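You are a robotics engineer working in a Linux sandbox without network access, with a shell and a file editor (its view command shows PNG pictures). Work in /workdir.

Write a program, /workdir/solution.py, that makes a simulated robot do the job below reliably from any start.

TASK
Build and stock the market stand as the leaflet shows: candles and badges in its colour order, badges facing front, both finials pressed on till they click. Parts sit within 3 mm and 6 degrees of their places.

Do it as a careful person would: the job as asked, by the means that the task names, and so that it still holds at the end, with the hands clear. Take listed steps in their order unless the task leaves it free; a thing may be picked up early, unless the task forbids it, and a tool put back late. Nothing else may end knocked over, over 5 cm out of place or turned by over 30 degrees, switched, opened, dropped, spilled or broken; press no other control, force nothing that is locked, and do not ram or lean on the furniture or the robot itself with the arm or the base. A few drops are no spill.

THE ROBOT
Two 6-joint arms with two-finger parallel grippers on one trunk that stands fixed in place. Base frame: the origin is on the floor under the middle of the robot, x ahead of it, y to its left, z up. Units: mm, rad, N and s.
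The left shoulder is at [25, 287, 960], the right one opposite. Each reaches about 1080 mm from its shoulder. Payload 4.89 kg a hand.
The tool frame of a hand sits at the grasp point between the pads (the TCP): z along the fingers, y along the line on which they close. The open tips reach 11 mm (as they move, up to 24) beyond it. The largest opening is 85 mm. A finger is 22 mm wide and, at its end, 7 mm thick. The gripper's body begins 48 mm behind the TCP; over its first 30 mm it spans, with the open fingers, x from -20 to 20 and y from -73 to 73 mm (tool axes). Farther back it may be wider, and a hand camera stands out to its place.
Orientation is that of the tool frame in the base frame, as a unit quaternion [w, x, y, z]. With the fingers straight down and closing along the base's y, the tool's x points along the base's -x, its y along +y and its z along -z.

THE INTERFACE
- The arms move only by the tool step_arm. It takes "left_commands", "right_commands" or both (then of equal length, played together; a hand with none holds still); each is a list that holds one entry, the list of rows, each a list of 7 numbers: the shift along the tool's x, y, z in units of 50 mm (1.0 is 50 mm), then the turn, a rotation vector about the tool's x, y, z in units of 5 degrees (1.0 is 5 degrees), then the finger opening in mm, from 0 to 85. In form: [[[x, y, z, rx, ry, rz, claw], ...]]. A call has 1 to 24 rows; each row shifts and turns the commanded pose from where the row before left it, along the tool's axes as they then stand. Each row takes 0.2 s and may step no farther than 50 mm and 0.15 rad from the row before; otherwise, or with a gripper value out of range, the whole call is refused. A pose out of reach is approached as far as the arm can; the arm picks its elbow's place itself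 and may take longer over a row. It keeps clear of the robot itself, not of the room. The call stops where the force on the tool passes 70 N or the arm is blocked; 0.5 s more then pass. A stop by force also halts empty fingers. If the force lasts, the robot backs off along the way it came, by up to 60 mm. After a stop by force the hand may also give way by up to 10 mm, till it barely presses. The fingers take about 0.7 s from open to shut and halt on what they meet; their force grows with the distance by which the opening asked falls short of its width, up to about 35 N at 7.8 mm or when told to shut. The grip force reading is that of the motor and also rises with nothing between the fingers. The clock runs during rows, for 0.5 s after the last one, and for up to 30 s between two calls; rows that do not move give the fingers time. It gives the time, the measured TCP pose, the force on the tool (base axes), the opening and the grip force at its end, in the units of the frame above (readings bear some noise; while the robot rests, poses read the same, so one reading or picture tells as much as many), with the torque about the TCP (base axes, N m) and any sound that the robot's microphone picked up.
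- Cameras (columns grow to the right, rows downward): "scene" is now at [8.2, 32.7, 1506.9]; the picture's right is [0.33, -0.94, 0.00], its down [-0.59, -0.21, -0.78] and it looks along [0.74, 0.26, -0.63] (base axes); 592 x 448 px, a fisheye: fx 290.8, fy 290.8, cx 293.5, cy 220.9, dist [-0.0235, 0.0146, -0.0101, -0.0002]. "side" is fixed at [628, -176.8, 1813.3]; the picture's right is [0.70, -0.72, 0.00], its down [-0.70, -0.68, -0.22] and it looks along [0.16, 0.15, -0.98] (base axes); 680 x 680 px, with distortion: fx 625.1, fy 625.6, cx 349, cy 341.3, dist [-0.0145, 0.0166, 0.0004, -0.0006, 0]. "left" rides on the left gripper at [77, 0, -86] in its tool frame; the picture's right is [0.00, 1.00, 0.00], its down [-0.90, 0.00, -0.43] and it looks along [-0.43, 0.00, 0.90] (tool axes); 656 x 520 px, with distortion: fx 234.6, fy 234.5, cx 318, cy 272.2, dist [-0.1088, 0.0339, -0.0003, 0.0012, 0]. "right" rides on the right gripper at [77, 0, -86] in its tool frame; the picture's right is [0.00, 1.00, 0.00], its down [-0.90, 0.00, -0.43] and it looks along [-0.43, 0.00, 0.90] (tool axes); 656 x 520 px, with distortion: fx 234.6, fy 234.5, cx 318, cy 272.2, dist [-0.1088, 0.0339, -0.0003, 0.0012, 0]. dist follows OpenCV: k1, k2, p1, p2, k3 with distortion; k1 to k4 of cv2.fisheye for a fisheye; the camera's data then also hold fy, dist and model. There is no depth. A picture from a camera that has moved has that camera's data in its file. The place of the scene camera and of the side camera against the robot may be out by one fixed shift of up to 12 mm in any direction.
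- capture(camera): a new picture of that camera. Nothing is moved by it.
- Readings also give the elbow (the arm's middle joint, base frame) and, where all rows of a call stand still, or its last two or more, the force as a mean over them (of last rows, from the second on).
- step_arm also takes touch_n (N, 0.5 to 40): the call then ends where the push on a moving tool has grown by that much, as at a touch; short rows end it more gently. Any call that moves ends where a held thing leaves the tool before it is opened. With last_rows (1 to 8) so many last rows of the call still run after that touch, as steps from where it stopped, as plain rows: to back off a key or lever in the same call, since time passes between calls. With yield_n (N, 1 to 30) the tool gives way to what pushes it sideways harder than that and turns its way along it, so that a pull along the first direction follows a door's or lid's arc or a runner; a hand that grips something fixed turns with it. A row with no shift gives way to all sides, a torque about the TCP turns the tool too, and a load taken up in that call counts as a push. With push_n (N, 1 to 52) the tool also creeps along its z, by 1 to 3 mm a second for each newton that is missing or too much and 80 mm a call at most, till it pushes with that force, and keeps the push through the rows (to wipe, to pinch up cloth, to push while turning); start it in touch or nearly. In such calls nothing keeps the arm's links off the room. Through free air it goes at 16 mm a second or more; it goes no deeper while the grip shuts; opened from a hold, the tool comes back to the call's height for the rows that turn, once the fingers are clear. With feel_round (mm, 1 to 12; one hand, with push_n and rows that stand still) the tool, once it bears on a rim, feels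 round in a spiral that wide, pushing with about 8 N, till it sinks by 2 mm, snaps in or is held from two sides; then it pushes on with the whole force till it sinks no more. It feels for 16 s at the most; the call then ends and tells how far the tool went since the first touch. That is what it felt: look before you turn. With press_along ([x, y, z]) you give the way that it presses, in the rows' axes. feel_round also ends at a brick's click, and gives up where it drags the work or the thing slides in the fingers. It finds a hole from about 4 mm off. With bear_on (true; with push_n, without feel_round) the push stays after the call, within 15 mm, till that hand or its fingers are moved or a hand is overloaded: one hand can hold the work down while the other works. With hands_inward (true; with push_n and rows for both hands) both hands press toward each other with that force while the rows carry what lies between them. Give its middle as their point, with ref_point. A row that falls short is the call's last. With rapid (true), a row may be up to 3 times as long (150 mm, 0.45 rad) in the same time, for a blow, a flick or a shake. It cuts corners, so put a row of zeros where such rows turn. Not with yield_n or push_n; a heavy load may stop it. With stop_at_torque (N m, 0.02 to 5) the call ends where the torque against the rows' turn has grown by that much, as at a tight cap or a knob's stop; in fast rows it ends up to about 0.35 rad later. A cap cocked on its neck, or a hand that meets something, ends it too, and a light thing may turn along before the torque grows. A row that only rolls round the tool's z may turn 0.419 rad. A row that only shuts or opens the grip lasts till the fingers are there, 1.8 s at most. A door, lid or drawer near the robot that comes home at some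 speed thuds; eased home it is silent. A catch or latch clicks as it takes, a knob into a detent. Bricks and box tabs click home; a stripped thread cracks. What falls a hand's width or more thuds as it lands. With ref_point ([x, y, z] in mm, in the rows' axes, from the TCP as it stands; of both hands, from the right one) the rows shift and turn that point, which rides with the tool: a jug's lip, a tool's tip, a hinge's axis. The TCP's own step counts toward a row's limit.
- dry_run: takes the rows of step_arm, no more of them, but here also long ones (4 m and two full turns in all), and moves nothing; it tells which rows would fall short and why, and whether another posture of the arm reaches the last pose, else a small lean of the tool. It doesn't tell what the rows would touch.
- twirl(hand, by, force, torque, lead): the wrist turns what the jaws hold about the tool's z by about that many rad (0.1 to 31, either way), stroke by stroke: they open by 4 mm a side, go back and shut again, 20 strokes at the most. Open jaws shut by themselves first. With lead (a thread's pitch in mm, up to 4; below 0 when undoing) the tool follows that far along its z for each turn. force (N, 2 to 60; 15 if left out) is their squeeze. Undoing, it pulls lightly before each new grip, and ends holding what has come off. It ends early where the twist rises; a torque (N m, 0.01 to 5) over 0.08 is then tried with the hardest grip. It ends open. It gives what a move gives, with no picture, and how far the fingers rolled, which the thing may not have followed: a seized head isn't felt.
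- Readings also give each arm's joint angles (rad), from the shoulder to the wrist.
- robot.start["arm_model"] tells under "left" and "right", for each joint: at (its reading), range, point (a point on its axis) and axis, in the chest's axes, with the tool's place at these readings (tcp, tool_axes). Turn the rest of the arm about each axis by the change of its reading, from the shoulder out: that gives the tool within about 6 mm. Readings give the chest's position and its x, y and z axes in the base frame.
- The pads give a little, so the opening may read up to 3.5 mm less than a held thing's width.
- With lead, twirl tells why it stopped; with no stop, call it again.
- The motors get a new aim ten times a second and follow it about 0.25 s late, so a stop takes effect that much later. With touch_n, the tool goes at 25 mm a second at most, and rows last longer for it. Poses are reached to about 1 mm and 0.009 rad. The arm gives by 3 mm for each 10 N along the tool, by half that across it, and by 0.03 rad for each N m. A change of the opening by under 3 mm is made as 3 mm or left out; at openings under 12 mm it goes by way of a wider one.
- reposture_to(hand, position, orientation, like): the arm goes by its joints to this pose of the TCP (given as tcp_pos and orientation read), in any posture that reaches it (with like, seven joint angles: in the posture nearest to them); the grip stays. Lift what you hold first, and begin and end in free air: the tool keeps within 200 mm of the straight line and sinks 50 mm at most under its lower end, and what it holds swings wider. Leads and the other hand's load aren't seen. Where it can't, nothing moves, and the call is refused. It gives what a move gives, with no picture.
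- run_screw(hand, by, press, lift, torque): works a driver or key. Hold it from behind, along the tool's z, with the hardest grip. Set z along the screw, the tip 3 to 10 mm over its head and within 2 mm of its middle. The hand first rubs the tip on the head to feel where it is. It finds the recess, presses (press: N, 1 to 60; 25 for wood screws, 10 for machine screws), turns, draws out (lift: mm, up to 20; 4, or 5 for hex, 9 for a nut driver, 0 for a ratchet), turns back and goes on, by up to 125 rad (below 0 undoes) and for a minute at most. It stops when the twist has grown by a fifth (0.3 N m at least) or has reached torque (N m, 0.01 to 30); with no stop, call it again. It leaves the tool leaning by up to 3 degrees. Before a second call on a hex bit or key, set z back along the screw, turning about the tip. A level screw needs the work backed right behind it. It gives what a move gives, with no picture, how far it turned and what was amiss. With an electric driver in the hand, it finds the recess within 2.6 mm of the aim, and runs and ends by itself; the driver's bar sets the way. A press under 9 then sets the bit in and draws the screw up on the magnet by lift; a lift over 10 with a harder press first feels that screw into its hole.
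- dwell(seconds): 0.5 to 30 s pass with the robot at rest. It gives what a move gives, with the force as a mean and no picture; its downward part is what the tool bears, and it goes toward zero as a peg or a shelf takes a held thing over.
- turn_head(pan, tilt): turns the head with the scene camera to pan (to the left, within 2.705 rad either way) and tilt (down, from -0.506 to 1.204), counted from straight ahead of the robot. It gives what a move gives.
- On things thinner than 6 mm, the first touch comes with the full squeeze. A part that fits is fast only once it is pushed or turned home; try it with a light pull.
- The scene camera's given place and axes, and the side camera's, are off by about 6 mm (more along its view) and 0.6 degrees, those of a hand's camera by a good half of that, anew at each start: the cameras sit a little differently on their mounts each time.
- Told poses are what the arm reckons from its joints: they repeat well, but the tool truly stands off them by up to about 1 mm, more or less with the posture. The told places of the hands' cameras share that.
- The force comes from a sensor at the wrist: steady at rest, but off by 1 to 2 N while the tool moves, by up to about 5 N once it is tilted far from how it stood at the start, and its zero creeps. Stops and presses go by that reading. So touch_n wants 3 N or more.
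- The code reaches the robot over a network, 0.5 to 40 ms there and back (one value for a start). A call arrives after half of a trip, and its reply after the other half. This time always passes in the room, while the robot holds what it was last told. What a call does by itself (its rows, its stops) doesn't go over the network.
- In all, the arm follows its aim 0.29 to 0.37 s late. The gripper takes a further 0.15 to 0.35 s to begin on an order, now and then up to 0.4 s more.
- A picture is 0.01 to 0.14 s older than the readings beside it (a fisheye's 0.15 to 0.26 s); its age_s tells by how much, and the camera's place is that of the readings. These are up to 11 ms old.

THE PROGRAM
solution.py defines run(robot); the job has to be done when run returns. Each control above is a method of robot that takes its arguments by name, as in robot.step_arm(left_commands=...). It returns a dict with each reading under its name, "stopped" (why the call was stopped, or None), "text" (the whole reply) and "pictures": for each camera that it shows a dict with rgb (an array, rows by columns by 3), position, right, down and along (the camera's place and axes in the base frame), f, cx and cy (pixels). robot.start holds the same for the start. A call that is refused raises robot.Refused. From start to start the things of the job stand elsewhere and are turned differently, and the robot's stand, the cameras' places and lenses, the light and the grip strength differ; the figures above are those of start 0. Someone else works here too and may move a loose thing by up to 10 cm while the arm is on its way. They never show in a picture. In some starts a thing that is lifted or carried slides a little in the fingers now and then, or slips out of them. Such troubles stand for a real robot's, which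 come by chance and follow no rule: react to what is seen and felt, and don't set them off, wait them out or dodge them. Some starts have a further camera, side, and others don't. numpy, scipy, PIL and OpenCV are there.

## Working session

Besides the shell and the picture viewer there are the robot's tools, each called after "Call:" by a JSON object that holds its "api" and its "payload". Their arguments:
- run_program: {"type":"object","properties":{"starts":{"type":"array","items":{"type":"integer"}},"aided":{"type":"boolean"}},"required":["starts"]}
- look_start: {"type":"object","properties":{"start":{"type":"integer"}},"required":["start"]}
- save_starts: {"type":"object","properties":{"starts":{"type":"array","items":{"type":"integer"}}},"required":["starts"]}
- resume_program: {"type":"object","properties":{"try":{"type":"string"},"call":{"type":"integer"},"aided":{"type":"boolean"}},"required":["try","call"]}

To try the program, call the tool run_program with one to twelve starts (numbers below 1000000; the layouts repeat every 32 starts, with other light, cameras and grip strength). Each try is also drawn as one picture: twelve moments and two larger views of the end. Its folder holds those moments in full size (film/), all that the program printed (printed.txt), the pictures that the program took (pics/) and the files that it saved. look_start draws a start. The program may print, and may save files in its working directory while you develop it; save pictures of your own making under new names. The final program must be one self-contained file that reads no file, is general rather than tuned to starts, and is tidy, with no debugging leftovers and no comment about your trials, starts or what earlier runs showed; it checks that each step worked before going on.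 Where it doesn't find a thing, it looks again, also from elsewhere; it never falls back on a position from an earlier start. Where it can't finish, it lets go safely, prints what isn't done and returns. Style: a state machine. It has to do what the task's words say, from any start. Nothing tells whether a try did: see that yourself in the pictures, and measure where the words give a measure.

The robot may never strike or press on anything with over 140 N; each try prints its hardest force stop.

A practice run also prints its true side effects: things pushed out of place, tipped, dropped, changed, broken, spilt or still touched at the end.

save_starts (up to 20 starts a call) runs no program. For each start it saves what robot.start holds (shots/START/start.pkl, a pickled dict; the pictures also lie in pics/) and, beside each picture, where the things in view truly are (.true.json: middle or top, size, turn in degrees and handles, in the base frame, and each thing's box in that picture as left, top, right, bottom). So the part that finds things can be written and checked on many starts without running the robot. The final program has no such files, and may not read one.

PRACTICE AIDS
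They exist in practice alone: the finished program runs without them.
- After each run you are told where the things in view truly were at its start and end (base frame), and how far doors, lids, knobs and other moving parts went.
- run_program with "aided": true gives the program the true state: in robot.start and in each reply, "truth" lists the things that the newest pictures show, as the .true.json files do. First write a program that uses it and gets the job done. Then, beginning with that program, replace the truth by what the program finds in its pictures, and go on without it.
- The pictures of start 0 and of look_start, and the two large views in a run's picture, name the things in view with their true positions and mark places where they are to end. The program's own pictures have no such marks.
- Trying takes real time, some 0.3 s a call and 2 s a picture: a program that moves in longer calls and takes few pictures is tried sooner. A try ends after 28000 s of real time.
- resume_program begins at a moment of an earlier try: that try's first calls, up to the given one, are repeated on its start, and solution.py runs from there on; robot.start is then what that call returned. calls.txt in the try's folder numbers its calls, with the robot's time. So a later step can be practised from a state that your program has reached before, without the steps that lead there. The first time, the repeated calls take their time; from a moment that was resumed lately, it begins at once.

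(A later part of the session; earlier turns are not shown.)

Call:
{"api": "run_program", "payload": {"starts": [310,312,313,314,315,316,317,318,319,320]}}

```text
start 310: the program ran to its end; ended at 1595 s after 997 calls; force stops 0; side effects: none; picture: runs/049_start310/film.png
truly, at the start (base frame, mm): stall stand base middle [754.0, 39.0, 750.0], turned 2.0 degrees; stepped side middle [880.0, -298.0, 794.0], turned -91.0 degrees; stepped side middle [878.0, -353.0, 794.0], turned -91.0 degrees; badge shelf middle [802.0, 329.0, 762.0], turned -1.0 degrees; candle shelf middle [804.0, 419.0, 762.0], turned -1.0 degrees; badge card middle [688.0, -230.0, 772.0], turned -91.0 degrees; badge card middle [686.0, -346.0, 772.0], turned -91.0 degrees; badge card middle [690.0, -172.0, 772.0], turned -91.0 degrees; badge card middle [687.0, -288.0, 772.0], turned -91.0 degrees; stall candle middle [755.0, -289.0, 786.0], turned -91.0 degrees; stall candle middle [757.0, -173.0, 786.0], turned -91.0 degrees; stall candle middle [754.0, -347.0, 786.0], turned -91.0 degrees; stall candle middle [756.0, -231.0, 786.0], turned -91.0 degrees; sign post middle [927.0, -174.0, 809.0], turned -91.0 degrees; sign post middle [926.0, -234.0, 809.0], turned -91.0 degrees; stall sign middle [800.0, 254.0, 774.0], turned -1.0 degrees
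truly, at the end (base frame, mm): stall stand base middle [754.0, 39.0, 750.0], turned 2.0 degrees; stepped side middle [629.0, 35.0, 798.0], turned 3.0 degrees; stepped side middle [879.0, 45.0, 798.0], turned 3.0 degrees; badge shelf middle [752.0, 70.0, 838.0], turned 2.0 degrees; candle shelf middle [755.0, 10.0, 802.0], turned 2.0 degrees; badge card middle [686.0, 64.0, 863.0], turned 2.0 degrees; badge card middle [730.0, 66.0, 863.0], turned 2.0 degrees; badge card middle [774.0, 69.0, 863.0], turned 2.0 degrees; badge card middle [818.0, 70.0, 863.0], turned 2.0 degrees; stall candle middle [674.0, 7.0, 802.0], turned -27.0 degrees; stall candle middle [728.0, 8.0, 802.0], turned 3.0 degrees; stall candle middle [782.0, 11.0, 802.0], turned 3.0 degrees; stall candle middle [836.0, 13.0, 802.0], turned -12.0 degrees; sign post middle [852.0, 75.0, 896.0], turned -73.0 degrees; sign post middle [653.0, 66.0, 896.0], turned -133.0 degrees; stall sign middle [753.0, 70.0, 932.0], turned 3.0 degrees
The leaflet shows the badges blue, orange, purple, green and the candles yellow, purple, green, red.
green badge: dev drop
green badge: the fingers did not close on the part
green badge: the part does not go in
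green badge: the part slipped out of the fingers
cream sign: dev drop
red finial: the part slipped out of the fingers
The stand is built and stocked.
{'calls': 997, 't': 1594.6, 'pics': 198} 1886 230

start 312: the program ran to its end; ended at 1888 s after 1153 calls; force stops 0; side effects: none; picture: runs/049_start312/film.png
truly, at the start (base frame, mm): stall stand base middle [752.0, 62.0, 750.0], turned 167.0 degrees; stepped side middle [900.0, -240.0, 794.0], turned -90.0 degrees; stepped side middle [900.0, -295.0, 794.0], turned -90.0 degrees; badge shelf middle [780.0, 358.0, 762.0], turned -18.0 degrees; candle shelf middle [807.0, 444.0, 762.0], turned -18.0 degrees; badge card middle [707.0, -176.0, 772.0], turned -90.0 degrees; badge card middle [707.0, -292.0, 772.0], turned -90.0 degrees; badge card middle [707.0, -118.0, 772.0], turned -90.0 degrees; badge card middle [707.0, -234.0, 772.0], turned -90.0 degrees; stall candle middle [775.0, -234.0, 786.0], turned -90.0 degrees; stall candle middle [775.0, -118.0, 786.0], turned -90.0 degrees; stall candle middle [775.0, -292.0, 786.0], turned -90.0 degrees; stall candle middle [775.0, -176.0, 786.0], turned -90.0 degrees; sign post middle [945.0, -115.0, 809.0], turned -90.0 degrees; sign post middle [945.0, -175.0, 809.0], turned -90.0 degrees; stall sign middle [757.0, 287.0, 774.0], turned -18.0 degrees
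truly, at the end (base frame, mm): stall stand base middle [695.0, 77.0, 750.0], turned -91.0 degrees; stepped side middle [693.0, -48.0, 798.0], turned -91.0 degrees; stepped side middle [698.0, 202.0, 798.0], turned -91.0 degrees; badge shelf middle [726.0, 77.0, 838.0], turned -91.0 degrees; candle shelf middle [665.0, 77.0, 802.0], turned -91.0 degrees; badge card middle [722.0, 142.0, 863.0], turned -91.0 degrees; badge card middle [722.0, 99.0, 863.0], turned -91.0 degrees; badge card middle [722.0, 54.0, 863.0], turned -91.0 degrees; badge card middle [721.0, 10.0, 863.0], turned -91.0 degrees; stall candle middle [666.0, 158.0, 802.0], turned -76.0 degrees; stall candle middle [665.0, 104.0, 802.0], turned -61.0 degrees; stall candle middle [664.0, 50.0, 802.0], turned -61.0 degrees; stall candle middle [663.0, -4.0, 802.0], turned -76.0 degrees; sign post middle [732.0, 182.0, 896.0], turned -80.0 degrees; sign post middle [724.0, -24.0, 896.0], turned -169.0 degrees; stall sign middle [770.0, 113.0, 834.0], turned -42.0 degrees
The leaflet shows the badges blue, orange, purple, green and the candles yellow, purple, green, red.
brown side: the side is not where it was
purple badge: dev drop
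purple badge: it is upside down and has to be turned over
amber post: the part slipped out of the fingers
cream sign: dev drop
cream sign: the part is not to be seen
cream sign: the part is not to be seen
cream sign: the part is not to be seen
cream sign: the part is not to be seen
cream sign: no grip reaches both the part and its place
cream sign: the part is not to be seen
cream sign: the part is not to be seen
cream sign: the part is not to be seen
cream sign: the part is not to be seen
Not done: cream sign, red finial, red finial
{'calls': 1153, 't': 1887.9, 'pics': 275} 2163 414

start 313: the program ran to its end; ended at 1552 s after 928 calls; force stops 0; side effects: none; picture: runs/049_start313/film.png
truly, at the start (base frame, mm): stall stand base middle [739.0, 122.0, 750.0], turned 142.0 degrees; stepped side middle [900.0, -240.0, 794.0], turned -90.0 degrees; stepped side middle [900.0, -295.0, 794.0], turned -90.0 degrees; badge shelf middle [800.0, 390.0, 762.0], turned 0.0 degrees; candle shelf middle [800.0, 480.0, 762.0], turned 0.0 degrees; badge card middle [707.0, -176.0, 772.0], turned -90.0 degrees; badge card middle [707.0, -292.0, 772.0], turned -90.0 degrees; badge card middle [707.0, -118.0, 772.0], turned -90.0 degrees; badge card middle [707.0, -234.0, 772.0], turned -90.0 degrees; stall candle middle [775.0, -234.0, 786.0], turned -90.0 degrees; stall candle middle [775.0, -118.0, 786.0], turned -90.0 degrees; stall candle middle [775.0, -292.0, 786.0], turned -90.0 degrees; stall candle middle [775.0, -176.0, 786.0], turned -90.0 degrees; sign post middle [945.0, -115.0, 809.0], turned -90.0 degrees; sign post middle [945.0, -175.0, 809.0], turned -90.0 degrees; stall sign middle [800.0, 315.0, 774.0], turned 0.0 degrees
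truly, at the end (base frame, mm): stall stand base middle [690.0, 99.0, 750.0], turned -82.0 degrees; stepped side middle [708.0, -25.0, 798.0], turned -82.0 degrees; stepped side middle [673.0, 222.0, 798.0], turned -82.0 degrees; badge shelf middle [721.0, 103.0, 838.0], turned -82.0 degrees; candle shelf middle [661.0, 94.0, 802.0], turned -82.0 degrees; badge card middle [708.0, 168.0, 863.0], turned -82.0 degrees; badge card middle [714.0, 123.0, 863.0], turned -82.0 degrees; badge card middle [720.0, 80.0, 863.0], turned -82.0 degrees; badge card middle [726.0, 36.0, 863.0], turned -82.0 degrees; stall candle middle [649.0, 174.0, 802.0], turned -67.0 degrees; stall candle middle [657.0, 121.0, 802.0], turned -60.0 degrees; stall candle middle [663.0, 66.0, 802.0], turned -67.0 degrees; stall candle middle [671.0, 13.0, 803.0], turned -82.0 degrees; sign post middle [735.0, 3.0, 896.0], turned -37.0 degrees; sign post middle [707.0, 202.0, 896.0], turned -37.0 degrees; stall sign middle [721.0, 102.0, 932.0], turned -82.0 degrees
The leaflet shows the badges blue, orange, purple, green and the candles yellow, purple, green, red.
green badge: dev drop
green badge: no grip reaches both the part and its place
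green badge: no grip reaches both the part and its place
cream sign: dev drop
cream sign: the part is not to be seen
cream sign: the part is not to be seen
The stand is built and stocked.
{'calls': 928, 't': 1552.2, 'pics': 203} 1856 277

start 314: the program ran to its end; ended at 1482 s after 909 calls; force stops 0; side effects: none; picture: runs/049_start314/film.png
truly, at the start (base frame, mm): stall stand base middle [891.0, 50.0, 750.0], turned -172.0 degrees; stepped side middle [984.0, -299.0, 794.0], turned -91.0 degrees; stepped side middle [982.0, -354.0, 794.0], turned -91.0 degrees; badge shelf middle [905.0, 337.0, 762.0], turned 3.0 degrees; candle shelf middle [900.0, 427.0, 762.0], turned 3.0 degrees; badge card middle [793.0, -231.0, 772.0], turned -91.0 degrees; badge card middle [790.0, -346.0, 772.0], turned -91.0 degrees; badge card middle [794.0, -173.0, 772.0], turned -91.0 degrees; badge card middle [791.0, -288.0, 772.0], turned -91.0 degrees; stall candle middle [859.0, -290.0, 786.0], turned -91.0 degrees; stall candle middle [862.0, -174.0, 786.0], turned -91.0 degrees; stall candle middle [858.0, -348.0, 786.0], turned -91.0 degrees; stall candle middle [860.0, -232.0, 786.0], turned -91.0 degrees; sign post middle [1032.0, -175.0, 809.0], turned -91.0 degrees; sign post middle [1030.0, -235.0, 809.0], turned -91.0 degrees; stall sign middle [859.0, 233.0, 772.0], turned -174.0 degrees
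truly, at the end (base frame, mm): stall stand base middle [777.0, 31.0, 750.0], turned -85.0 degrees; stepped side middle [768.0, 155.0, 798.0], turned -85.0 degrees; stepped side middle [789.0, -94.0, 798.0], turned -85.0 degrees; badge shelf middle [808.0, 33.0, 838.0], turned -85.0 degrees; candle shelf middle [749.0, 28.0, 802.0], turned -85.0 degrees; badge card middle [799.0, 99.0, 863.0], turned -85.0 degrees; badge card middle [803.0, 54.0, 863.0], turned -85.0 degrees; badge card middle [806.0, 10.0, 863.0], turned -85.0 degrees; badge card middle [810.0, -33.0, 863.0], turned -85.0 degrees; stall candle middle [742.0, 108.0, 802.0], turned -70.0 degrees; stall candle middle [746.0, 54.0, 802.0], turned -70.0 degrees; stall candle middle [751.0, 1.0, 802.0], turned -70.0 degrees; stall candle middle [754.0, -53.0, 802.0], turned -70.0 degrees; sign post middle [817.0, -67.0, 896.0], turned -70.0 degrees; sign post middle [800.0, 133.0, 896.0], turned -55.0 degrees; stall sign middle [859.0, 207.0, 748.0], turned -175.0 degrees
The leaflet shows the badges blue, orange, purple, green and the candles yellow, purple, green, red.
blue badge: dev drop
blue badge: no grip reaches both the part and its place
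blue badge: no grip reaches both the part and its place
cream sign: dev drop
cream sign: the part is not to be seen
cream sign: the part is not to be seen
cream sign: the part is not to be seen
cream sign: the part is not to be seen
cream sign: the part is not to be seen
cream sign: the part is not to be seen
cream sign: the part is not to be seen
cream sign: the part is not to be seen
cream sign: the part is not to be seen
Not done: cream sign, red finial, red finial
{'calls': 909, 't': 1481.8, 'pics': 226} 1674 302

start 315: the program ran to its end; ended at 1191 s after 798 calls; force stops 0; side effects: none; picture: runs/049_start315/film.png
truly, at the start (base frame, mm): stall stand base middle [800.0, 54.0, 750.0], turned 172.0 degrees; stepped side middle [908.0, -244.0, 794.0], turned -90.0 degrees; stepped side middle [907.0, -299.0, 794.0], turned -90.0 degrees; badge shelf middle [756.0, 352.0, 762.0], turned 20.0 degrees; candle shelf middle [825.0, 459.0, 762.0], turned -164.0 degrees; badge card middle [715.0, -180.0, 772.0], turned -90.0 degrees; badge card middle [715.0, -296.0, 772.0], turned -90.0 degrees; badge card middle [715.0, -122.0, 772.0], turned -90.0 degrees; badge card middle [715.0, -238.0, 772.0], turned -90.0 degrees; stall candle middle [783.0, -238.0, 786.0], turned -90.0 degrees; stall candle middle [783.0, -122.0, 786.0], turned -90.0 degrees; stall candle middle [782.0, -296.0, 786.0], turned -90.0 degrees; stall candle middle [783.0, -180.0, 786.0], turned -90.0 degrees; sign post middle [953.0, -119.0, 809.0], turned -90.0 degrees; sign post middle [953.0, -179.0, 809.0], turned -90.0 degrees; stall sign middle [781.0, 282.0, 774.0], turned 20.0 degrees
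truly, at the end (base frame, mm): stall stand base middle [737.0, 73.0, 750.0], turned 142.0 degrees; stepped side middle [638.0, 149.0, 798.0], turned 142.0 degrees; stepped side middle [836.0, -4.0, 798.0], turned 142.0 degrees; badge shelf middle [718.0, 49.0, 838.0], turned -38.0 degrees; candle shelf middle [754.0, 96.0, 802.0], turned 142.0 degrees; badge card middle [773.0, 12.0, 863.0], turned 142.0 degrees; badge card middle [738.0, 39.0, 863.0], turned 142.0 degrees; badge card middle [703.0, 66.0, 863.0], turned 142.0 degrees; badge card middle [668.0, 92.0, 863.0], turned 142.0 degrees; stall candle middle [817.0, 46.0, 802.0], turned -38.0 degrees; stall candle middle [775.0, 79.0, 802.0], turned -48.0 degrees; stall candle middle [733.0, 111.0, 802.0], turned -37.0 degrees; stall candle middle [689.0, 145.0, 802.0], turned -53.0 degrees; sign post middle [639.0, 110.0, 896.0], turned -83.0 degrees; sign post middle [797.0, -12.0, 896.0], turned -140.0 degrees; stall sign middle [718.0, 49.0, 932.0], turned -37.0 degrees
The leaflet shows the badges blue, orange, purple, green and the candles yellow, purple, green, red.
orange badge: dev drop
cream sign: the part slipped out of the fingers
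The stand is built and stocked.
{'calls': 798, 't': 1190.5, 'pics': 160} 1433 126

start 316: the program ran to its end; ended at 986 s after 672 calls; force stops 0; side effects: none; picture: runs/049_start316/film.png
truly, at the start (base frame, mm): stall stand base middle [873.0, 49.0, 750.0], turned 105.0 degrees; stepped side middle [950.0, -290.0, 794.0], turned -90.0 degrees; stepped side middle [950.0, -345.0, 794.0], turned -90.0 degrees; badge shelf middle [850.0, 340.0, 762.0], turned 0.0 degrees; candle shelf middle [881.0, 420.0, 762.0], turned -178.0 degrees; badge card middle [757.0, -226.0, 772.0], turned -90.0 degrees; badge card middle [757.0, -342.0, 772.0], turned -90.0 degrees; badge card middle [757.0, -168.0, 772.0], turned -90.0 degrees; badge card middle [757.0, -284.0, 772.0], turned -90.0 degrees; stall candle middle [825.0, -284.0, 786.0], turned -90.0 degrees; stall candle middle [825.0, -168.0, 786.0], turned -90.0 degrees; stall candle middle [825.0, -342.0, 786.0], turned -90.0 degrees; stall candle middle [825.0, -226.0, 786.0], turned -90.0 degrees; sign post middle [995.0, -165.0, 809.0], turned -90.0 degrees; sign post middle [995.0, -225.0, 809.0], turned -90.0 degrees; stall sign middle [850.0, 265.0, 774.0], turned 0.0 degrees
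truly, at the end (base frame, mm): stall stand base middle [718.0, 27.0, 750.0], turned 90.0 degrees; stepped side middle [718.0, -98.0, 798.0], turned 90.0 degrees; stepped side middle [716.0, 152.0, 798.0], turned 90.0 degrees; badge shelf middle [687.0, 27.0, 838.0], turned -89.0 degrees; candle shelf middle [747.0, 27.0, 802.0], turned 90.0 degrees; badge card middle [691.0, -40.0, 863.0], turned 91.0 degrees; badge card middle [691.0, 5.0, 863.0], turned 91.0 degrees; badge card middle [690.0, 48.0, 863.0], turned 91.0 degrees; badge card middle [690.0, 93.0, 863.0], turned 91.0 degrees; stall candle middle [747.0, -53.0, 802.0], turned -89.0 degrees; stall candle middle [746.0, 0.0, 802.0], turned -90.0 degrees; stall candle middle [746.0, 54.0, 802.0], turned -90.0 degrees; stall candle middle [745.0, 107.0, 802.0], turned -90.0 degrees; sign post middle [686.0, 126.0, 896.0], turned -29.0 degrees; sign post middle [688.0, -74.0, 896.0], turned -74.0 degrees; stall sign middle [686.0, 26.0, 932.0], turned -89.0 degrees
The leaflet shows the badges blue, orange, purple, green and the candles yellow, purple, green, red.
purple badge: dev drop
cream sign: dev drop
The stand is built and stocked.
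{'calls': 672, 't': 986.0, 'pics': 142} 1131 108

start 317: the program ran to its end; ended at 1188 s after 834 calls; force stops 0; side effects: none; picture: runs/049_start317/film.png
truly, at the start (base frame, mm): stall stand base middle [818.0, 34.0, 750.0], turned 176.0 degrees; stepped side middle [951.0, -352.0, 794.0], turned -93.0 degrees; stepped side middle [948.0, -407.0, 794.0], turned -93.0 degrees; badge shelf middle [850.0, 290.0, 762.0], turned 0.0 degrees; candle shelf middle [850.0, 380.0, 762.0], turned 0.0 degrees; badge card middle [763.0, -277.0, 772.0], turned -93.0 degrees; badge card middle [756.0, -393.0, 772.0], turned -93.0 degrees; badge card middle [766.0, -219.0, 772.0], turned -93.0 degrees; badge card middle [759.0, -335.0, 772.0], turned -93.0 degrees; stall candle middle [827.0, -339.0, 786.0], turned -93.0 degrees; stall candle middle [833.0, -223.0, 786.0], turned -93.0 degrees; stall candle middle [824.0, -397.0, 786.0], turned -93.0 degrees; stall candle middle [830.0, -281.0, 786.0], turned -93.0 degrees; sign post middle [1003.0, -229.0, 809.0], turned -93.0 degrees; sign post middle [1000.0, -289.0, 809.0], turned -93.0 degrees; stall sign middle [850.0, 215.0, 774.0], turned 0.0 degrees
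truly, at the end (base frame, mm): stall stand base middle [754.0, -6.0, 750.0], turned -95.0 degrees; stepped side middle [766.0, 119.0, 798.0], turned -95.0 degrees; stepped side middle [743.0, -130.0, 798.0], turned -95.0 degrees; badge shelf middle [784.0, -9.0, 838.0], turned -95.0 degrees; candle shelf middle [724.0, -3.0, 802.0], turned -95.0 degrees; badge card middle [786.0, 57.0, 863.0], turned -95.0 degrees; badge card middle [782.0, 13.0, 863.0], turned -95.0 degrees; badge card middle [778.0, -31.0, 863.0], turned -95.0 degrees; badge card middle [774.0, -75.0, 863.0], turned -95.0 degrees; stall candle middle [732.0, 77.0, 802.0], turned -80.0 degrees; stall candle middle [725.0, 24.0, 802.0], turned -81.0 degrees; stall candle middle [720.0, -30.0, 803.0], turned -80.0 degrees; stall candle middle [716.0, -83.0, 802.0], turned -80.0 degrees; sign post middle [775.0, -109.0, 896.0], turned -65.0 degrees; sign post middle [793.0, 91.0, 896.0], turned -65.0 degrees; stall sign middle [783.0, -9.0, 932.0], turned -95.0 degrees
The leaflet shows the badges blue, orange, purple, green and the candles yellow, purple, green, red.
green badge: dev drop
green badge: no grip reaches both the part and its place
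cream sign: dev drop
The stand is built and stocked.
{'calls': 834, 't': 1188.5, 'pics': 161} 1409 143

start 318: the program ran to its end; ended at 1638 s after 1022 calls; force stops 0; side effects: none; picture: runs/049_start318/film.png
truly, at the start (base frame, mm): stall stand base middle [797.0, 118.0, 750.0], turned 37.0 degrees; stepped side middle [881.0, -254.0, 794.0], turned -93.0 degrees; stepped side middle [878.0, -308.0, 794.0], turned -93.0 degrees; badge shelf middle [800.0, 390.0, 762.0], turned 0.0 degrees; candle shelf middle [800.0, 480.0, 762.0], turned 0.0 degrees; badge card middle [691.0, -180.0, 772.0], turned -93.0 degrees; badge card middle [686.0, -296.0, 772.0], turned -93.0 degrees; badge card middle [694.0, -123.0, 772.0], turned -93.0 degrees; badge card middle [689.0, -238.0, 772.0], turned -93.0 degrees; stall candle middle [756.0, -242.0, 786.0], turned -93.0 degrees; stall candle middle [762.0, -126.0, 786.0], turned -93.0 degrees; stall candle middle [753.0, -300.0, 786.0], turned -93.0 degrees; stall candle middle [759.0, -184.0, 786.0], turned -93.0 degrees; sign post middle [932.0, -131.0, 809.0], turned -93.0 degrees; sign post middle [929.0, -191.0, 809.0], turned -93.0 degrees; stall sign middle [800.0, 315.0, 774.0], turned 0.0 degrees
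truly, at the end (base frame, mm): stall stand base middle [737.0, 22.0, 750.0], turned -3.0 degrees; stepped side middle [862.0, 16.0, 798.0], turned -3.0 degrees; stepped side middle [612.0, 29.0, 798.0], turned -3.0 degrees; badge shelf middle [739.0, 53.0, 838.0], turned -3.0 degrees; candle shelf middle [735.0, -7.0, 802.0], turned -3.0 degrees; badge card middle [672.0, 53.0, 863.0], turned -3.0 degrees; badge card middle [716.0, 52.0, 863.0], turned -3.0 degrees; badge card middle [760.0, 48.0, 863.0], turned -3.0 degrees; badge card middle [804.0, 46.0, 863.0], turned -3.0 degrees; stall candle middle [655.0, -3.0, 802.0], turned -18.0 degrees; stall candle middle [708.0, -6.0, 802.0], turned -3.0 degrees; stall candle middle [762.0, -9.0, 802.0], turned -2.0 degrees; stall candle middle [816.0, -11.0, 802.0], turned -18.0 degrees; sign post middle [838.0, 47.0, 896.0], turned -77.0 degrees; sign post middle [639.0, 59.0, 896.0], turned -93.0 degrees; stall sign middle [801.0, 239.0, 748.0], turned 0.0 degrees
The leaflet shows the badges blue, orange, purple, green and the candles yellow, purple, green, red.
green badge: dev drop
amber post: the part does not go in
cream sign: dev drop
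cream sign: the part is not to be seen
cream sign: the part is not to be seen
cream sign: the part is not to be seen
cream sign: the part is not to be seen
cream sign: the part is not to be seen
cream sign: the part is not to be seen
cream sign: the part is not to be seen
cream sign: the part is not to be seen
cream sign: the part is not to be seen
Not done: cream sign, red finial, red finial
{'calls': 1022, 't': 1638.2, 'pics': 244} 1949 385

start 319: the program ran to its end; ended at 1749 s after 1115 calls; force stops 0; side effects: none; picture: runs/049_start319/film.png
truly, at the start (base frame, mm): stall stand base middle [739.0, 56.0, 750.0], turned -139.0 degrees; stepped side middle [900.0, -290.0, 794.0], turned -90.0 degrees; stepped side middle [900.0, -345.0, 794.0], turned -90.0 degrees; badge shelf middle [796.0, 331.0, 762.0], turned -1.0 degrees; candle shelf middle [798.0, 421.0, 762.0], turned -1.0 degrees; badge card middle [707.0, -226.0, 772.0], turned -90.0 degrees; badge card middle [707.0, -342.0, 772.0], turned -90.0 degrees; badge card middle [707.0, -168.0, 772.0], turned -90.0 degrees; badge card middle [707.0, -284.0, 772.0], turned -90.0 degrees; stall candle middle [775.0, -284.0, 786.0], turned -90.0 degrees; stall candle middle [775.0, -168.0, 786.0], turned -90.0 degrees; stall candle middle [775.0, -342.0, 786.0], turned -90.0 degrees; stall candle middle [775.0, -226.0, 786.0], turned -90.0 degrees; sign post middle [945.0, -165.0, 809.0], turned -90.0 degrees; sign post middle [945.0, -225.0, 809.0], turned -90.0 degrees; stall sign middle [794.0, 256.0, 774.0], turned -1.0 degrees
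truly, at the end (base frame, mm): stall stand base middle [679.0, 36.0, 750.0], turned -90.0 degrees; stepped side middle [680.0, 161.0, 798.0], turned -90.0 degrees; stepped side middle [680.0, -89.0, 798.0], turned -90.0 degrees; badge shelf middle [710.0, 36.0, 838.0], turned -90.0 degrees; candle shelf middle [649.0, 36.0, 802.0], turned -90.0 degrees; badge card middle [706.0, 102.0, 863.0], turned -90.0 degrees; badge card middle [706.0, 58.0, 863.0], turned -90.0 degrees; badge card middle [707.0, 14.0, 863.0], turned -90.0 degrees; badge card middle [707.0, -30.0, 863.0], turned -90.0 degrees; stall candle middle [649.0, 118.0, 802.0], turned -75.0 degrees; stall candle middle [649.0, 62.0, 802.0], turned -75.0 degrees; stall candle middle [649.0, 9.0, 802.0], turned -60.0 degrees; stall candle middle [649.0, -45.0, 802.0], turned -75.0 degrees; sign post middle [710.0, -64.0, 896.0], turned -45.0 degrees; sign post middle [710.0, 136.0, 896.0], turned -45.0 degrees; stall sign middle [710.0, 36.0, 932.0], turned -90.0 degrees
The leaflet shows the badges blue, orange, purple, green and the candles yellow, purple, green, red.
blue badge: dev drop
blue badge: the part does not go in
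blue badge: it is upside down and has to be turned over
green candle: the part does not go in
cream sign: dev drop
cream sign: the part is not to be seen
cream sign: the part is not to be seen
The stand is built and stocked.
{'calls': 1115, 't': 1748.7, 'pics': 214} 2043 207

start 320: the program ran to its end; ended at 1378 s after 860 calls; force stops 0; side effects: none; picture: runs/049_start320/film.png
truly, at the start (base frame, mm): stall stand base middle [777.0, -14.0, 750.0], turned 99.0 degrees; stepped side middle [950.0, -340.0, 794.0], turned -90.0 degrees; stepped side middle [950.0, -395.0, 794.0], turned -90.0 degrees; badge shelf middle [847.0, 276.0, 762.0], turned -1.0 degrees; candle shelf middle [848.0, 366.0, 762.0], turned -1.0 degrees; badge card middle [757.0, -276.0, 772.0], turned -90.0 degrees; badge card middle [757.0, -392.0, 772.0], turned -90.0 degrees; badge card middle [757.0, -218.0, 772.0], turned -90.0 degrees; badge card middle [757.0, -334.0, 772.0], turned -90.0 degrees; stall candle middle [825.0, -334.0, 786.0], turned -90.0 degrees; stall candle middle [825.0, -218.0, 786.0], turned -90.0 degrees; stall candle middle [825.0, -392.0, 786.0], turned -90.0 degrees; stall candle middle [825.0, -276.0, 786.0], turned -90.0 degrees; sign post middle [995.0, -215.0, 809.0], turned -90.0 degrees; sign post middle [995.0, -275.0, 809.0], turned -90.0 degrees; stall sign middle [846.0, 201.0, 774.0], turned -1.0 degrees
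truly, at the end (base frame, mm): stall stand base middle [723.0, 5.0, 750.0], turned 90.0 degrees; stepped side middle [722.0, -120.0, 798.0], turned 90.0 degrees; stepped side middle [721.0, 130.0, 798.0], turned 90.0 degrees; badge shelf middle [692.0, 5.0, 838.0], turned -90.0 degrees; candle shelf middle [751.0, 6.0, 802.0], turned -90.0 degrees; badge card middle [696.0, -61.0, 863.0], turned 90.0 degrees; badge card middle [696.0, -16.0, 863.0], turned 90.0 degrees; badge card middle [696.0, 28.0, 863.0], turned 90.0 degrees; badge card middle [694.0, 72.0, 863.0], turned 90.0 degrees; stall candle middle [751.0, -75.0, 802.0], turned -90.0 degrees; stall candle middle [751.0, -21.0, 802.0], turned -90.0 degrees; stall candle middle [751.0, 33.0, 802.0], turned -75.0 degrees; stall candle middle [750.0, 87.0, 802.0], turned -89.0 degrees; sign post middle [692.0, 105.0, 896.0], turned -29.0 degrees; sign post middle [692.0, -95.0, 896.0], turned -74.0 degrees; stall sign middle [692.0, 5.0, 932.0], turned -90.0 degrees
The leaflet shows the badges blue, orange, purple, green and the candles yellow, purple, green, red.
orange badge: dev drop
orange badge: no grip reaches both the part and its place
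cream sign: dev drop
red finial: the finial is not where it was
The stand is built and stocked.
{'calls': 860, 't': 1377.6, 'pics': 173} 1636 184
```

```bash
cd /workdir && cp dev/final_048.py solution.py; cat src/d_find.py
```

```text
# ---------------------------------------------------------------------------
# Finding things on the table
# ---------------------------------------------------------------------------

WORK_AREA = ((520.0, 1280.0), (-640.0, 700.0))
CELL = 4.0
FULL_TURN, HALF_TURN = np.arange(-180, 180, 3.0), np.arange(-90, 90, 2.0)
TELLING = {"cream": "white", "amber": "vivid amber", "orange": "vivid amber"}       # shades that no wood has

LOOK_ALIKES = {                 # moves after which a part looks nearly the same
    "finial": [turn(EY, 180)] + [turn(EZ, yaw) @ turn(EY, lean) for lean in (45, 90, 135) for yaw in range(0, 360, 45)],
    "post": [turn(EY, lean) @ shift(z=z) for lean in (0, 180) for z in range(-42, 43, 12)],
}

PETALS = np.array(compass(7))
LETTERS = np.c_[(9, 44, -21, -29, -40, -4, -20, -20, -26, -45, -2), (0, -2, 4, -6, 9, -7, 9, -3, 9, 8, 9), [0] * 11]
PRINTS = {                      # a part's printed faces (x right, y up), with spots on them that are inked and bare
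    "badge": ([shift(0, -5, 28) @ turn(EX, 90)], 5.3 * PETALS, -6.6 * PETALS),
    "sign": ([turn(EZ, yaw) @ shift(0, -8, 18) @ turn(EX, 90) for yaw in (0, 180)], LETTERS, -LETTERS),
}


class ColourMap:
    """What some views say about the colours on level planes over the table: 1 yes, -1 no, 0 not seen."""

    def __init__(self, views, known=(), area=WORK_AREA):
        self.views, self.area = views, area
        self.solids = {view: [thing.solid(view) for thing in known] for view in views}
        self.levels, self.layers = {}, {}

    def level(self, z):
        if z not in self.levels:
            points = level_grid(*self.area, CELL, z)
            flat, self.levels[z] = points.reshape(-1, 3), []
            for view in self.views:
                seen = view.shows(flat)
                seen[seen] = ~hidden(view.eye[:3, 3], flat[seen], self.solids[view], 2.0, 6.0)
                self.levels[z].append((seen.reshape(points.shape[:2]), view.colours(view.pixels(points))))
        return self.levels[z]

    def layer(self, z, colour):
        z = TABLE_Z + 6.0 * round((z - TABLE_Z) / 6.0)
        if (z, colour) not in self.layers:
            votes = sum(seen * (2.0 * is_colour(rgb, colour) - 1) for seen, rgb in self.level(z))
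            count = sum(seen.astype(float) for seen, _ in self.level(z))
            self.layers[z, colour] = np.pad((votes / np.maximum(count, 1)).astype(np.float32), 60)
        return self.layers[z, colour]

    def places(self, marks, stance, yaws, count):
        """The best level places for a thing with these marks that stands like stance: score and pose."""
        points = carry(stance, [point for point, _, _ in marks])
        layers = [self.layer(point[2], colour) for point, (_, colour, _) in zip(points, marks)]
        weights = np.array([weight for _, _, weight in marks], np.float32)
        rows, columns = np.array(layers[0].shape) - 120
        scores = np.zeros((len(yaws), rows, columns), np.float32)
        for score, yaw in zip(scores, yaws):
            cells = np.round(carry(turn(EZ, yaw), points)[:, :2] / CELL).astype(int) + 60
            for (i, j), layer, weight in zip(cells, layers, weights / np.abs(weights).sum()):
                score += weight * layer[i:i + rows, j:j + columns]
        found = []
        for _ in range(count):
            k, i, j = np.unravel_index(scores.argmax(), scores.shape)
            place = shift(self.area[0][0] + i * CELL, self.area[1][0] + j * CELL) @ turn(EZ, yaws[k]) @ stance
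            found.append((float(scores[k, i, j]), place))
            alike = np.abs((np.asarray(yaws) - yaws[k] + 180) % 360 - 180) < 20
            scores[alike, max(i - 4, 0):i + 5, max(j - 4, 0):j + 5] = -9
        return found

    def table_area(self):
        """The ranges of x and y over which the grey of the table top shows."""
        grey = cv2.medianBlur(np.uint8(self.layer(TABLE_Z, "grey")[60:-60, 60:-60] > 0), 7)
        _, labels, sizes, _ = cv2.connectedComponentsWithStats(grey)
        points = level_grid(*self.area, CELL, TABLE_Z)[labels == 1 + sizes[1:, cv2.CC_STAT_AREA].argmax()]
        return [tuple(np.percentile(points[:, i], (0.2, 99.8))) for i in (0, 1)]

    def room_around(self, thing):
        """A function that tells how far points lie inside the free table top, were the thing not there."""
        points = level_grid(*self.area, CELL, TABLE_Z)
        own = (np.abs(carry(inverse(thing.world()), points)[..., :2]) < thing.shape.boxes[0, 3:5] + 6).all(-1)
        free = np.uint8(own | (self.layer(TABLE_Z, "grey")[60:-60, 60:-60] > 0))
        free = cv2.medianBlur(cv2.morphologyEx(free, cv2.MORPH_CLOSE, np.ones((3, 3), np.uint8)), 3)
        room = CELL * (distance_transform_edt(free) - distance_transform_edt(1 - free))

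        def room_at(spots):
            cells = np.round((spots[..., :2] - points[0, 0, :2]) / CELL).astype(int)
            return room[tuple(np.moveaxis(np.clip(cells, 0, np.array(room.shape) - 1), -1, 0))]
        return room_at


def best_order(table, colours):
    """The likeliest order of the colours, its score and its lead over the next, from a table [place, colour]."""
    scores = {order: table[range(len(order)), order].sum() for order in itertools.permutations(range(len(colours)))}
    first, second = sorted(scores, key=scores.get, reverse=True)[:2]
    return [colours[i] for i in first], scores[first], scores[first] - scores[second]


class Figure:
    """A picture on the leaflet with a row of parts: their spots, bare paper, and the landmarks of each colour."""

    INKS = {"red": (0.6, 0.16, 0.19), "orange": (0.66, 0.36, 0.22), "yellow": (0.78, 0.62, 0.22),
            "green": (0.25, 0.42, 0.26), "blue": (0.2, 0.28, 0.47), "purple": (0.37, 0.23, 0.46)}

    def __init__(self, colours, spots, paper, **landmarks):
        self.colours, self.spots, self.paper, self.landmarks = colours, spots, paper, landmarks

    def glance(self, view, leaflet):
        """How well a view shows the landmarks, and the colours of the row that lies among them."""
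        def sample(points, shifts):
            world = carry(leaflet.world() @ SHEET, shifts.reshape(-1, 1, 3) + np.pad(points, ((0, 0), (0, 1))))
            return view.colours(view.pixels(world)) * view.shows(world)[..., None]

        shifts = level_grid((-24, 25), (-12, 13), 1.0, 0.0).reshape(-1, 3)
        paper = sample(self.paper, shifts)
        white = np.percentile(paper, 85, axis=(0, 1)) + 1
        fits = [likeness(sample(points, shifts) / white, name).mean(1) for name, points in self.landmarks.items()]
        fits = np.prod(fits, 0) * (np.minimum((paper / white).min(2), 1) ** 3).mean(1)
        row = sample(self.spots, shifts[fits.argmax()] + level_grid((-3, 4), (-3, 4), 1.5, 0.0)) / white
        return fits.max() * row.any(2).all(), row.mean(0)

    def read(self, views, leaflet):
        """The order of the colours, where the two views that show it best are clear about it and agree; else None."""
        def pattern(rgb):
            return unit(np.ravel(rgb - np.mean(rgb, 0))).reshape(-1, 3)

        inks, orders = pattern([self.INKS[name] for name in self.colours]), []
        for shown, row in sorted((self.glance(view, leaflet) for view in views), key=lambda glance: -glance[0])[:2]:
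            order, score, lead = best_order(pattern(row) @ inks.T, self.colours)
            log("figure", round(float(shown), 2), round(score, 2), round(lead, 2), order)  #dev
            orders.append(order if shown > 0.02 and score > 0.85 and lead > 0.04 else None)
        return orders[0] if orders[0] == orders[1] else None


BADGE_FIGURE = Figure(          # the finished stand
    ("orange", "green", "blue", "purple"), [(-102 + 11.9 * i, 60.5 - 1.15 * i) for i in ROW],
    paper=[(-139, 72), (-65, 68), (-102, 86), (-149, 52), (-56, 48), (-120, 87), (-84, 84)],
    red=[(-129, 84), (-74.5, 78)],
    teal=[(x, 49.5 - 0.11 * (x + 100)) for x in (-138, -120, -106, -91, -66)],
    pink=[(x, 34 - 0.1 * (x + 100)) for x in (-135, -120, -106, -91, -77)])
CANDLE_FIGURE = Figure(         # the stand from above
    ("red", "yellow", "green", "purple"), [(104.5 + 26.9 * i, 30.3) for i in ROW],
    paper=[(22, 30), (22, 60), (186, 30), (186, 60), (110, 86), (160, 86)],
    red=[(x + dx, 60.3) for x in (54.5, 154.5) for dx in (-2, 2)],
    teal=[(x, y) for x in (60, 105, 150) for y in (51, 69)],
    pink=[(104.5 + 26.9 * i, 30.3) for i in range(-2, 3)])


def around(point, reach):
    return (point[0] - reach, point[0] + reach), (point[1] - reach, point[1] + reach)


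def track(views, root, things):
    """Bring a thing and what it carries up to date; the share of their edges that the views bear out."""
    group = [thing for thing in things if root in thing.lineage()]
    fit(views, {thing: thing.play for thing in group}, things, (5, 3, 2))
    if agreement(views, group, things) < 0.75:
        refit(views, root, [root.pose], 3 * np.array(root.play), things, (16, 10, 6, 3, 2))
    return agreement(views, group, things)


def track_load(views, part, things, resting=False):
    """Bring the pose of a part in the fingers up to date. Unless it is resting, it may have slid and swung far.

    The hand's own camera sees it edge-on, so a slide shows clearly only on a wide part, or in a second view.
    """
    spread = part.play
    if len(views) > 1:
        spread = np.where(part.play > 1, 4, 1) * part.play
    fit(views, {part: spread}, things, (5, 3, 2))
    telling = len(views) > 1 or np.ptp(part.shape.corners[:, 0]) > 100
    if telling and not resting and agreement(views[-1:], [part], things) < 0.8:
        down = unit(-views[0].tool[2, :3] * (1, 0, 1))
        starts = [pose(PAD_MIDDLE + slid * down) @ turn(EY, swung) @ pose(-PAD_MIDDLE) @ part.home
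                  for slid in (0, 7, 14, 22, -6) for swung in (0, -7, 7, -15, 15, -26, 26)]
        refit(views, part, starts, 2 * part.play, things, (8, 4, 2))


def has_tipped(views, part, things):
    """Whether the views show that a round part leans in its seat; its pose is then brought up to date."""
    starts = [part.home @ turn(axis, 11) for axis in compass(10)]
    return (agreement(views, [part], things) < 0.6 and refit(views, part, starts, ANYHOW, things, (8, 5, 3, 2))
            and lean_of(part.world()) > 4)


def seek_on_rack(views, part, things):
    """Where the edges do not bear out the place of a shelf or the sign, try the next likeliest ones."""
    if agreement(views, [part], things) < 0.9:
        colours = ColourMap(views, [thing for thing in things if thing is not part])
        stances = shift(z=RACK_Z), shift(z=RACK_Z - 8)
        places = [T for stance in stances for _, T in colours.places(part.shape.marks, stance, HALF_TURN, 5)]
        refit(views, part, places, ON_RACK, things, (12, 8, 4, 2))
        refit(views, part, [part.pose @ shift(x) for x in (-30, -15, 15, 30)], ON_RACK, things, (12, 8, 4, 2))


def seek_moved(views, root, things):
    """Fit the base or the tray, with what it carries, from the likeliest places near where it was."""
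    group = [thing for thing in things if root in thing.lineage()]
    marks = [(carry(inverse(root.pose) @ thing.world(), point), colour, weight)
             for thing in group for point, colour, weight in thing.shape.marks]
    others = [thing for thing in things if thing not in group]
    colours = ColourMap(views, others, around(root.pose[:2, 3], 330))
    found = colours.places(marks, shift(z=TABLE_Z), yaw_of(root.pose) + np.arange(-60, 61, 2.0), 5)
    refit(views, root, [T for _, T in found], ON_TABLE, things, (12, 8, 4, 2))


class Stain:
    """Where a view has a part's colour over the table: above 0 yes, below 0 no, 0 where that cannot be told."""

    SPAN, GRAIN = 1.8, 0.009        # of the undistorted picture, in tangents

    def __init__(self, view, part, things, table):
        self.back = inverse(view.eye)
        rays = 1500 * level_grid((-self.SPAN, self.SPAN), (-self.SPAN, self.SPAN), self.GRAIN, 1.0)
        far, eye = carry(view.eye, rays.reshape(-1, 3)), view.eye[:3, 3]
        shade = TELLING.get(part.colour, part.colour)
        own = is_colour(view.colours(view.lens(rays)), shade).ravel()
        alike = [thing.solid(view) for thing in things if thing is not part
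                 and (TELLING.get(thing.colour, thing.colour) == shade or thing.kind == "leaflet")]
        top = (shift(z=TABLE_Z), np.array([[*np.mean(table, 1), 0, *np.ptp(table, axis=1) / 2, 1]]))
        votes = np.where(own & hidden(eye, far, [top], 0, 0), 1.0, -0.5) * view.shows(far)
        votes[own] *= ~hidden(eye, far[own], alike, 2, 0)
        self.votes = np.float32(votes.reshape(rays.shape[:2]))
        self.blur(2.0)

    def blur(self, width):
        self.soft = cv2.GaussianBlur(self.votes, (0, 0), width)

    def at(self, points):
        """The votes at points, and where these are in the picture."""
        local = carry(self.back, points)
        cells = (local[..., :2] / np.maximum(local[..., 2:], 1) + self.SPAN) / self.GRAIN + 0.5
        cells = np.clip(cells, 0, len(self.soft) - 1)
        return self.soft[cells[..., 0].astype(int), cells[..., 1].astype(int)], cells

    def cover(self, bodies):
        """For each body of points, how much more of the picture it covers with the colour than without."""
        votes, cells = self.at(bodies)
        cells = cells - cells.mean(1, keepdims=True)
        return votes.mean(1) * np.abs(np.linalg.det(cells.transpose(0, 2, 1) @ cells)) ** 0.3


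def poses_by_colour(views, part, things, table, area):
    """Resting poses in which a part accounts for most of its colour in the views, the best first.

    They are found by a random search uphill.
    """
    stains, chance = [Stain(view, part, things, table) for view in views], np.random.default_rng(len(views))
    body = part.shape.body[:64] - part.shape.middle
    agility = 8 / np.sqrt((body ** 2).mean(0).sum() - (body ** 2).mean(0) + 200)      # rad about each of its axes
    grid = level_grid(*area, 7.0, TABLE_Z + 300).reshape(-1, 3)
    grounds = np.full(len(grid), TABLE_Z + 20)
    for thing in things:
        if thing is not part and thing.kind != "leaflet":
            corners = carry(thing.world(), thing.shape.corners)
            over = ((grid > corners.min(0) - 30) & (grid < corners.max(0) + 30))[:, :2].all(1)
            grounds[over] = np.maximum(grounds[over], min(corners[:, 2].max(), TABLE_Z + 110))
    nearest = cKDTree(grid[:, :2])

    def settled(middles, turns):
        """The middles, moved so that the part neither floats nor sinks into the table, and their scores."""
        points = middles[:, None] + body @ turns.transpose(0, 2, 1)
        lowest, (off, i) = points[..., 2].min(1), nearest.query(middles[:, :2])
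        drop = (np.clip(lowest, TABLE_Z, grounds[i] + 4) - lowest)[:, None] * EZ
        return middles + drop, sum(stain.cover(points + drop[:, None]) for stain in stains) - 1e6 * (off > 7)

    reach, heights = np.abs(body).max(), TABLE_Z + np.arange(4, 160, 10)
    spots = np.vstack([(grid * (1, 1, 0) + z * EZ)[z < grounds + min(reach, 50)] for z in heights])
    votes = np.array([stain.at(spots)[0] for stain in stains])
    spots = spots[np.argsort(-(np.sqrt(votes + 0.51) * (votes != 0)).sum(0))[:int(30 + 12 * reach)]]
    turns = Rotation.random(6000, chance).as_matrix()
    middles, scores = settled(chance.choice(spots, 6000), turns)
    for size in np.geomspace(1.0, 0.06, 24):
        best = np.argsort(-scores)[:int(60 + 200 * size)]
        for stain in stains:
            stain.blur(0.4 + 1.3 * size)
        steps = chance.normal(0, size, (10, len(best), 6)) * np.linspace(0, 1, 10)[:, None, None]
        swings = Rotation.from_rotvec((steps[..., 3:] * agility).reshape(-1, 3)).as_matrix()
        turns = (turns[best] @ swings.reshape(10, -1, 3, 3)).reshape(-1, 3, 3)
        middles, scores = settled((middles[best] + 12 * steps[..., :3]).reshape(-1, 3), turns)
        kept = scores.reshape(10, -1).argmax(0) * len(best) + np.arange(len(best))
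        middles, turns, scores = middles[kept], turns[kept], scores[kept]
    return [pose(middles[i], turns[i]) @ pose(-part.shape.middle) for i in np.argsort(-scores)]


def turned_over(part, T, turns):
    """A part's poses after each of the turns about its middle."""
    return [T @ pose(part.shape.middle) @ each @ pose(-part.shape.middle) for each in turns]


def on_its_head(part, T):
    return turned_over(part, T, [turn(EY, 180)])[0]


def levelled(part, T):
    """A part's pose, set square on the ground where it very nearly is so; a round part gets a level y."""
    if part.shape.rounds:
        T = T @ turn(EZ, np.degrees(np.arctan2(-T[2, 1], -T[2, 0])))
    up = T[2, :3]
    swing = np.cross(np.eye(3)[np.abs(up).argmax()] * np.sign(up[np.abs(up).argmax()]), up)
    if np.linalg.norm(swing) * np.ptp(part.shape.corners, axis=0).max() > (4 if part.kind == "finial" else 3):
        return T
    return turned_over(part, T, [pose(axes=spin(swing))])[0]


def likely_poses(views, part, things, table, area):
    """Where a lost part may be: where its colour is, straight under where it was, or shifted on the level."""
    middle, places = pose(part.shape.middle), []
    for T in poses_by_colour(views, part, things, table, area):
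        if all(distance(T @ middle, other @ middle) > 6 or abs(T[:3, 2] @ other[:3, 2]) < 0.97 for other in places):
            places.append(T)
    flips = [np.eye(4)] + [turn(axis, 180) for axis in np.eye(3)[:1 if part.shape.rounds else 3]]
    starts = [start for T in places[:3] for start in turned_over(part, T, flips)]
    starts += [at_height(part.world(), z) for z in (TABLE_Z + 3, RACK_Z)]
    if part.shape.marks:
        colours = ColourMap(views, [thing for thing in things if thing is not part], area)
        yaws = [0] if part.shape.rounds else HALF_TURN
        starts += [T for z in (TABLE_Z, RACK_Z) for _, T in colours.places(part.shape.marks, shift(z=z), yaws, 2)]
    return starts


def faces_rightly(views, badge):
    """Whether the views from behind a badge show its colour in its middle, and those from the front its button."""
    ring, score = carry(badge.world() @ shift(0, -2, 28.5) @ turn(EX, 90), 10.5 * np.array(compass(12))), 0.0
    for view in views:
        coloured = is_colour(view.colours(view.pixels(ring)), badge.colour)
        score += unit(view.eye[:3, 3] - ring[0]) @ badge.world()[:3, 1] * (view.shows(ring) @ (coloured - 0.5))
    return score > 0


def is_upside_down(views, part):
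    """Whether the print on a part shows that its top is where its pose has its foot."""
    faces, *spots = PRINTS.get(part.kind, ([],))
    shifts, lead = level_grid((-4, 4.1), (-4, 4.1), 0.4, 0.0).reshape(-1, 1, 3), 0.0
    for view, face, way in itertools.product(views, [part.world() @ face for face in faces], (1, -1)):
        if unit((view.eye - face)[:3, 3]) @ face[:3, 2] > 0.45 and view.shows(carry(face, np.vstack(spots))).all():
            inked, bare = [view.colours(view.pixels(carry(face, shifts + way * each))).min(2).mean(1) for each in spots]
            lead += way * ((bare - inked) / (bare + inked + 1)).max()
    log("print", round(float(lead), 2), quiet=not faces)  #dev
    return lead < -0.04 * np.sqrt(len(views))


def is_plausible(views, part, things):
    """Whether the views bear out a loose part's pose; a tall one does not stand on its tip."""
    if part.kind in ("candle", "post") and lean_of(part.pose) > 150:
        return False
    if part.colour == "cream":          # paper and glare are cream too, so edges have to tell
        return presence(views, part, things) > 0.5 and agreement(views, [part], things) > 0.7
    return (presence(views, part, things, shade=TELLING.get(part.colour)) > 0.5
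            and agreement(views, [part], things) > 0.38 and (part.kind != "badge" or faces_rightly(views, part)))


def best_fit(views, part, starts, last, things):
    """The best pose that a loose part's fit reaches from the starts; None where the views bear out none."""
    found = []
    for start in starts:
        part.lay(start)
        for view in views:
            view.wobble = np.zeros(6)
        fit(views, {part: (4, 4, 4, 20, 20, 1) if part.kind == "finial" else ANYHOW}, things, (8, 5, 3, 2))
        # Of two poses that look alike, the likelier has turned over less and has its foot nearer to the old place.
        doubt = lean_of(inverse(last) @ part.pose) / 30 + np.hypot(*(part.pose - last)[:2, 3]) / 25
        log("  seek", part.middle(), part.pose[:3, 2], part.pose[:3, 1], edge_count(views, [part], things), round(merit(views, [part], things)), round(presence(views, part, things), 2), round(doubt, 1), quiet=True)  #dev
        if is_plausible(views, part, things):
            found.append((merit(views, [part], things) - doubt, part.pose))
    return max(found, key=lambda one: one[0])[1] if found else None


def seek_part(views, part, last, things, table, area):
    """Find a part, last known at the pose last, however it lies in an area of the table; False where it is not seen."""
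    T = best_fit(views, part, likely_poses(views, part, things, table, area), last, things)
    if T is not None and part.kind in LOOK_ALIKES:
        T = best_fit(views, part, turned_over(part, T, [np.eye(4)] + LOOK_ALIKES[part.kind]), last, things)
    part.lay(last if T is None else T, LOOSE)
    if T is not None and is_upside_down(views, part):
        part.pose = on_its_head(part, T)
    return T is not None
```

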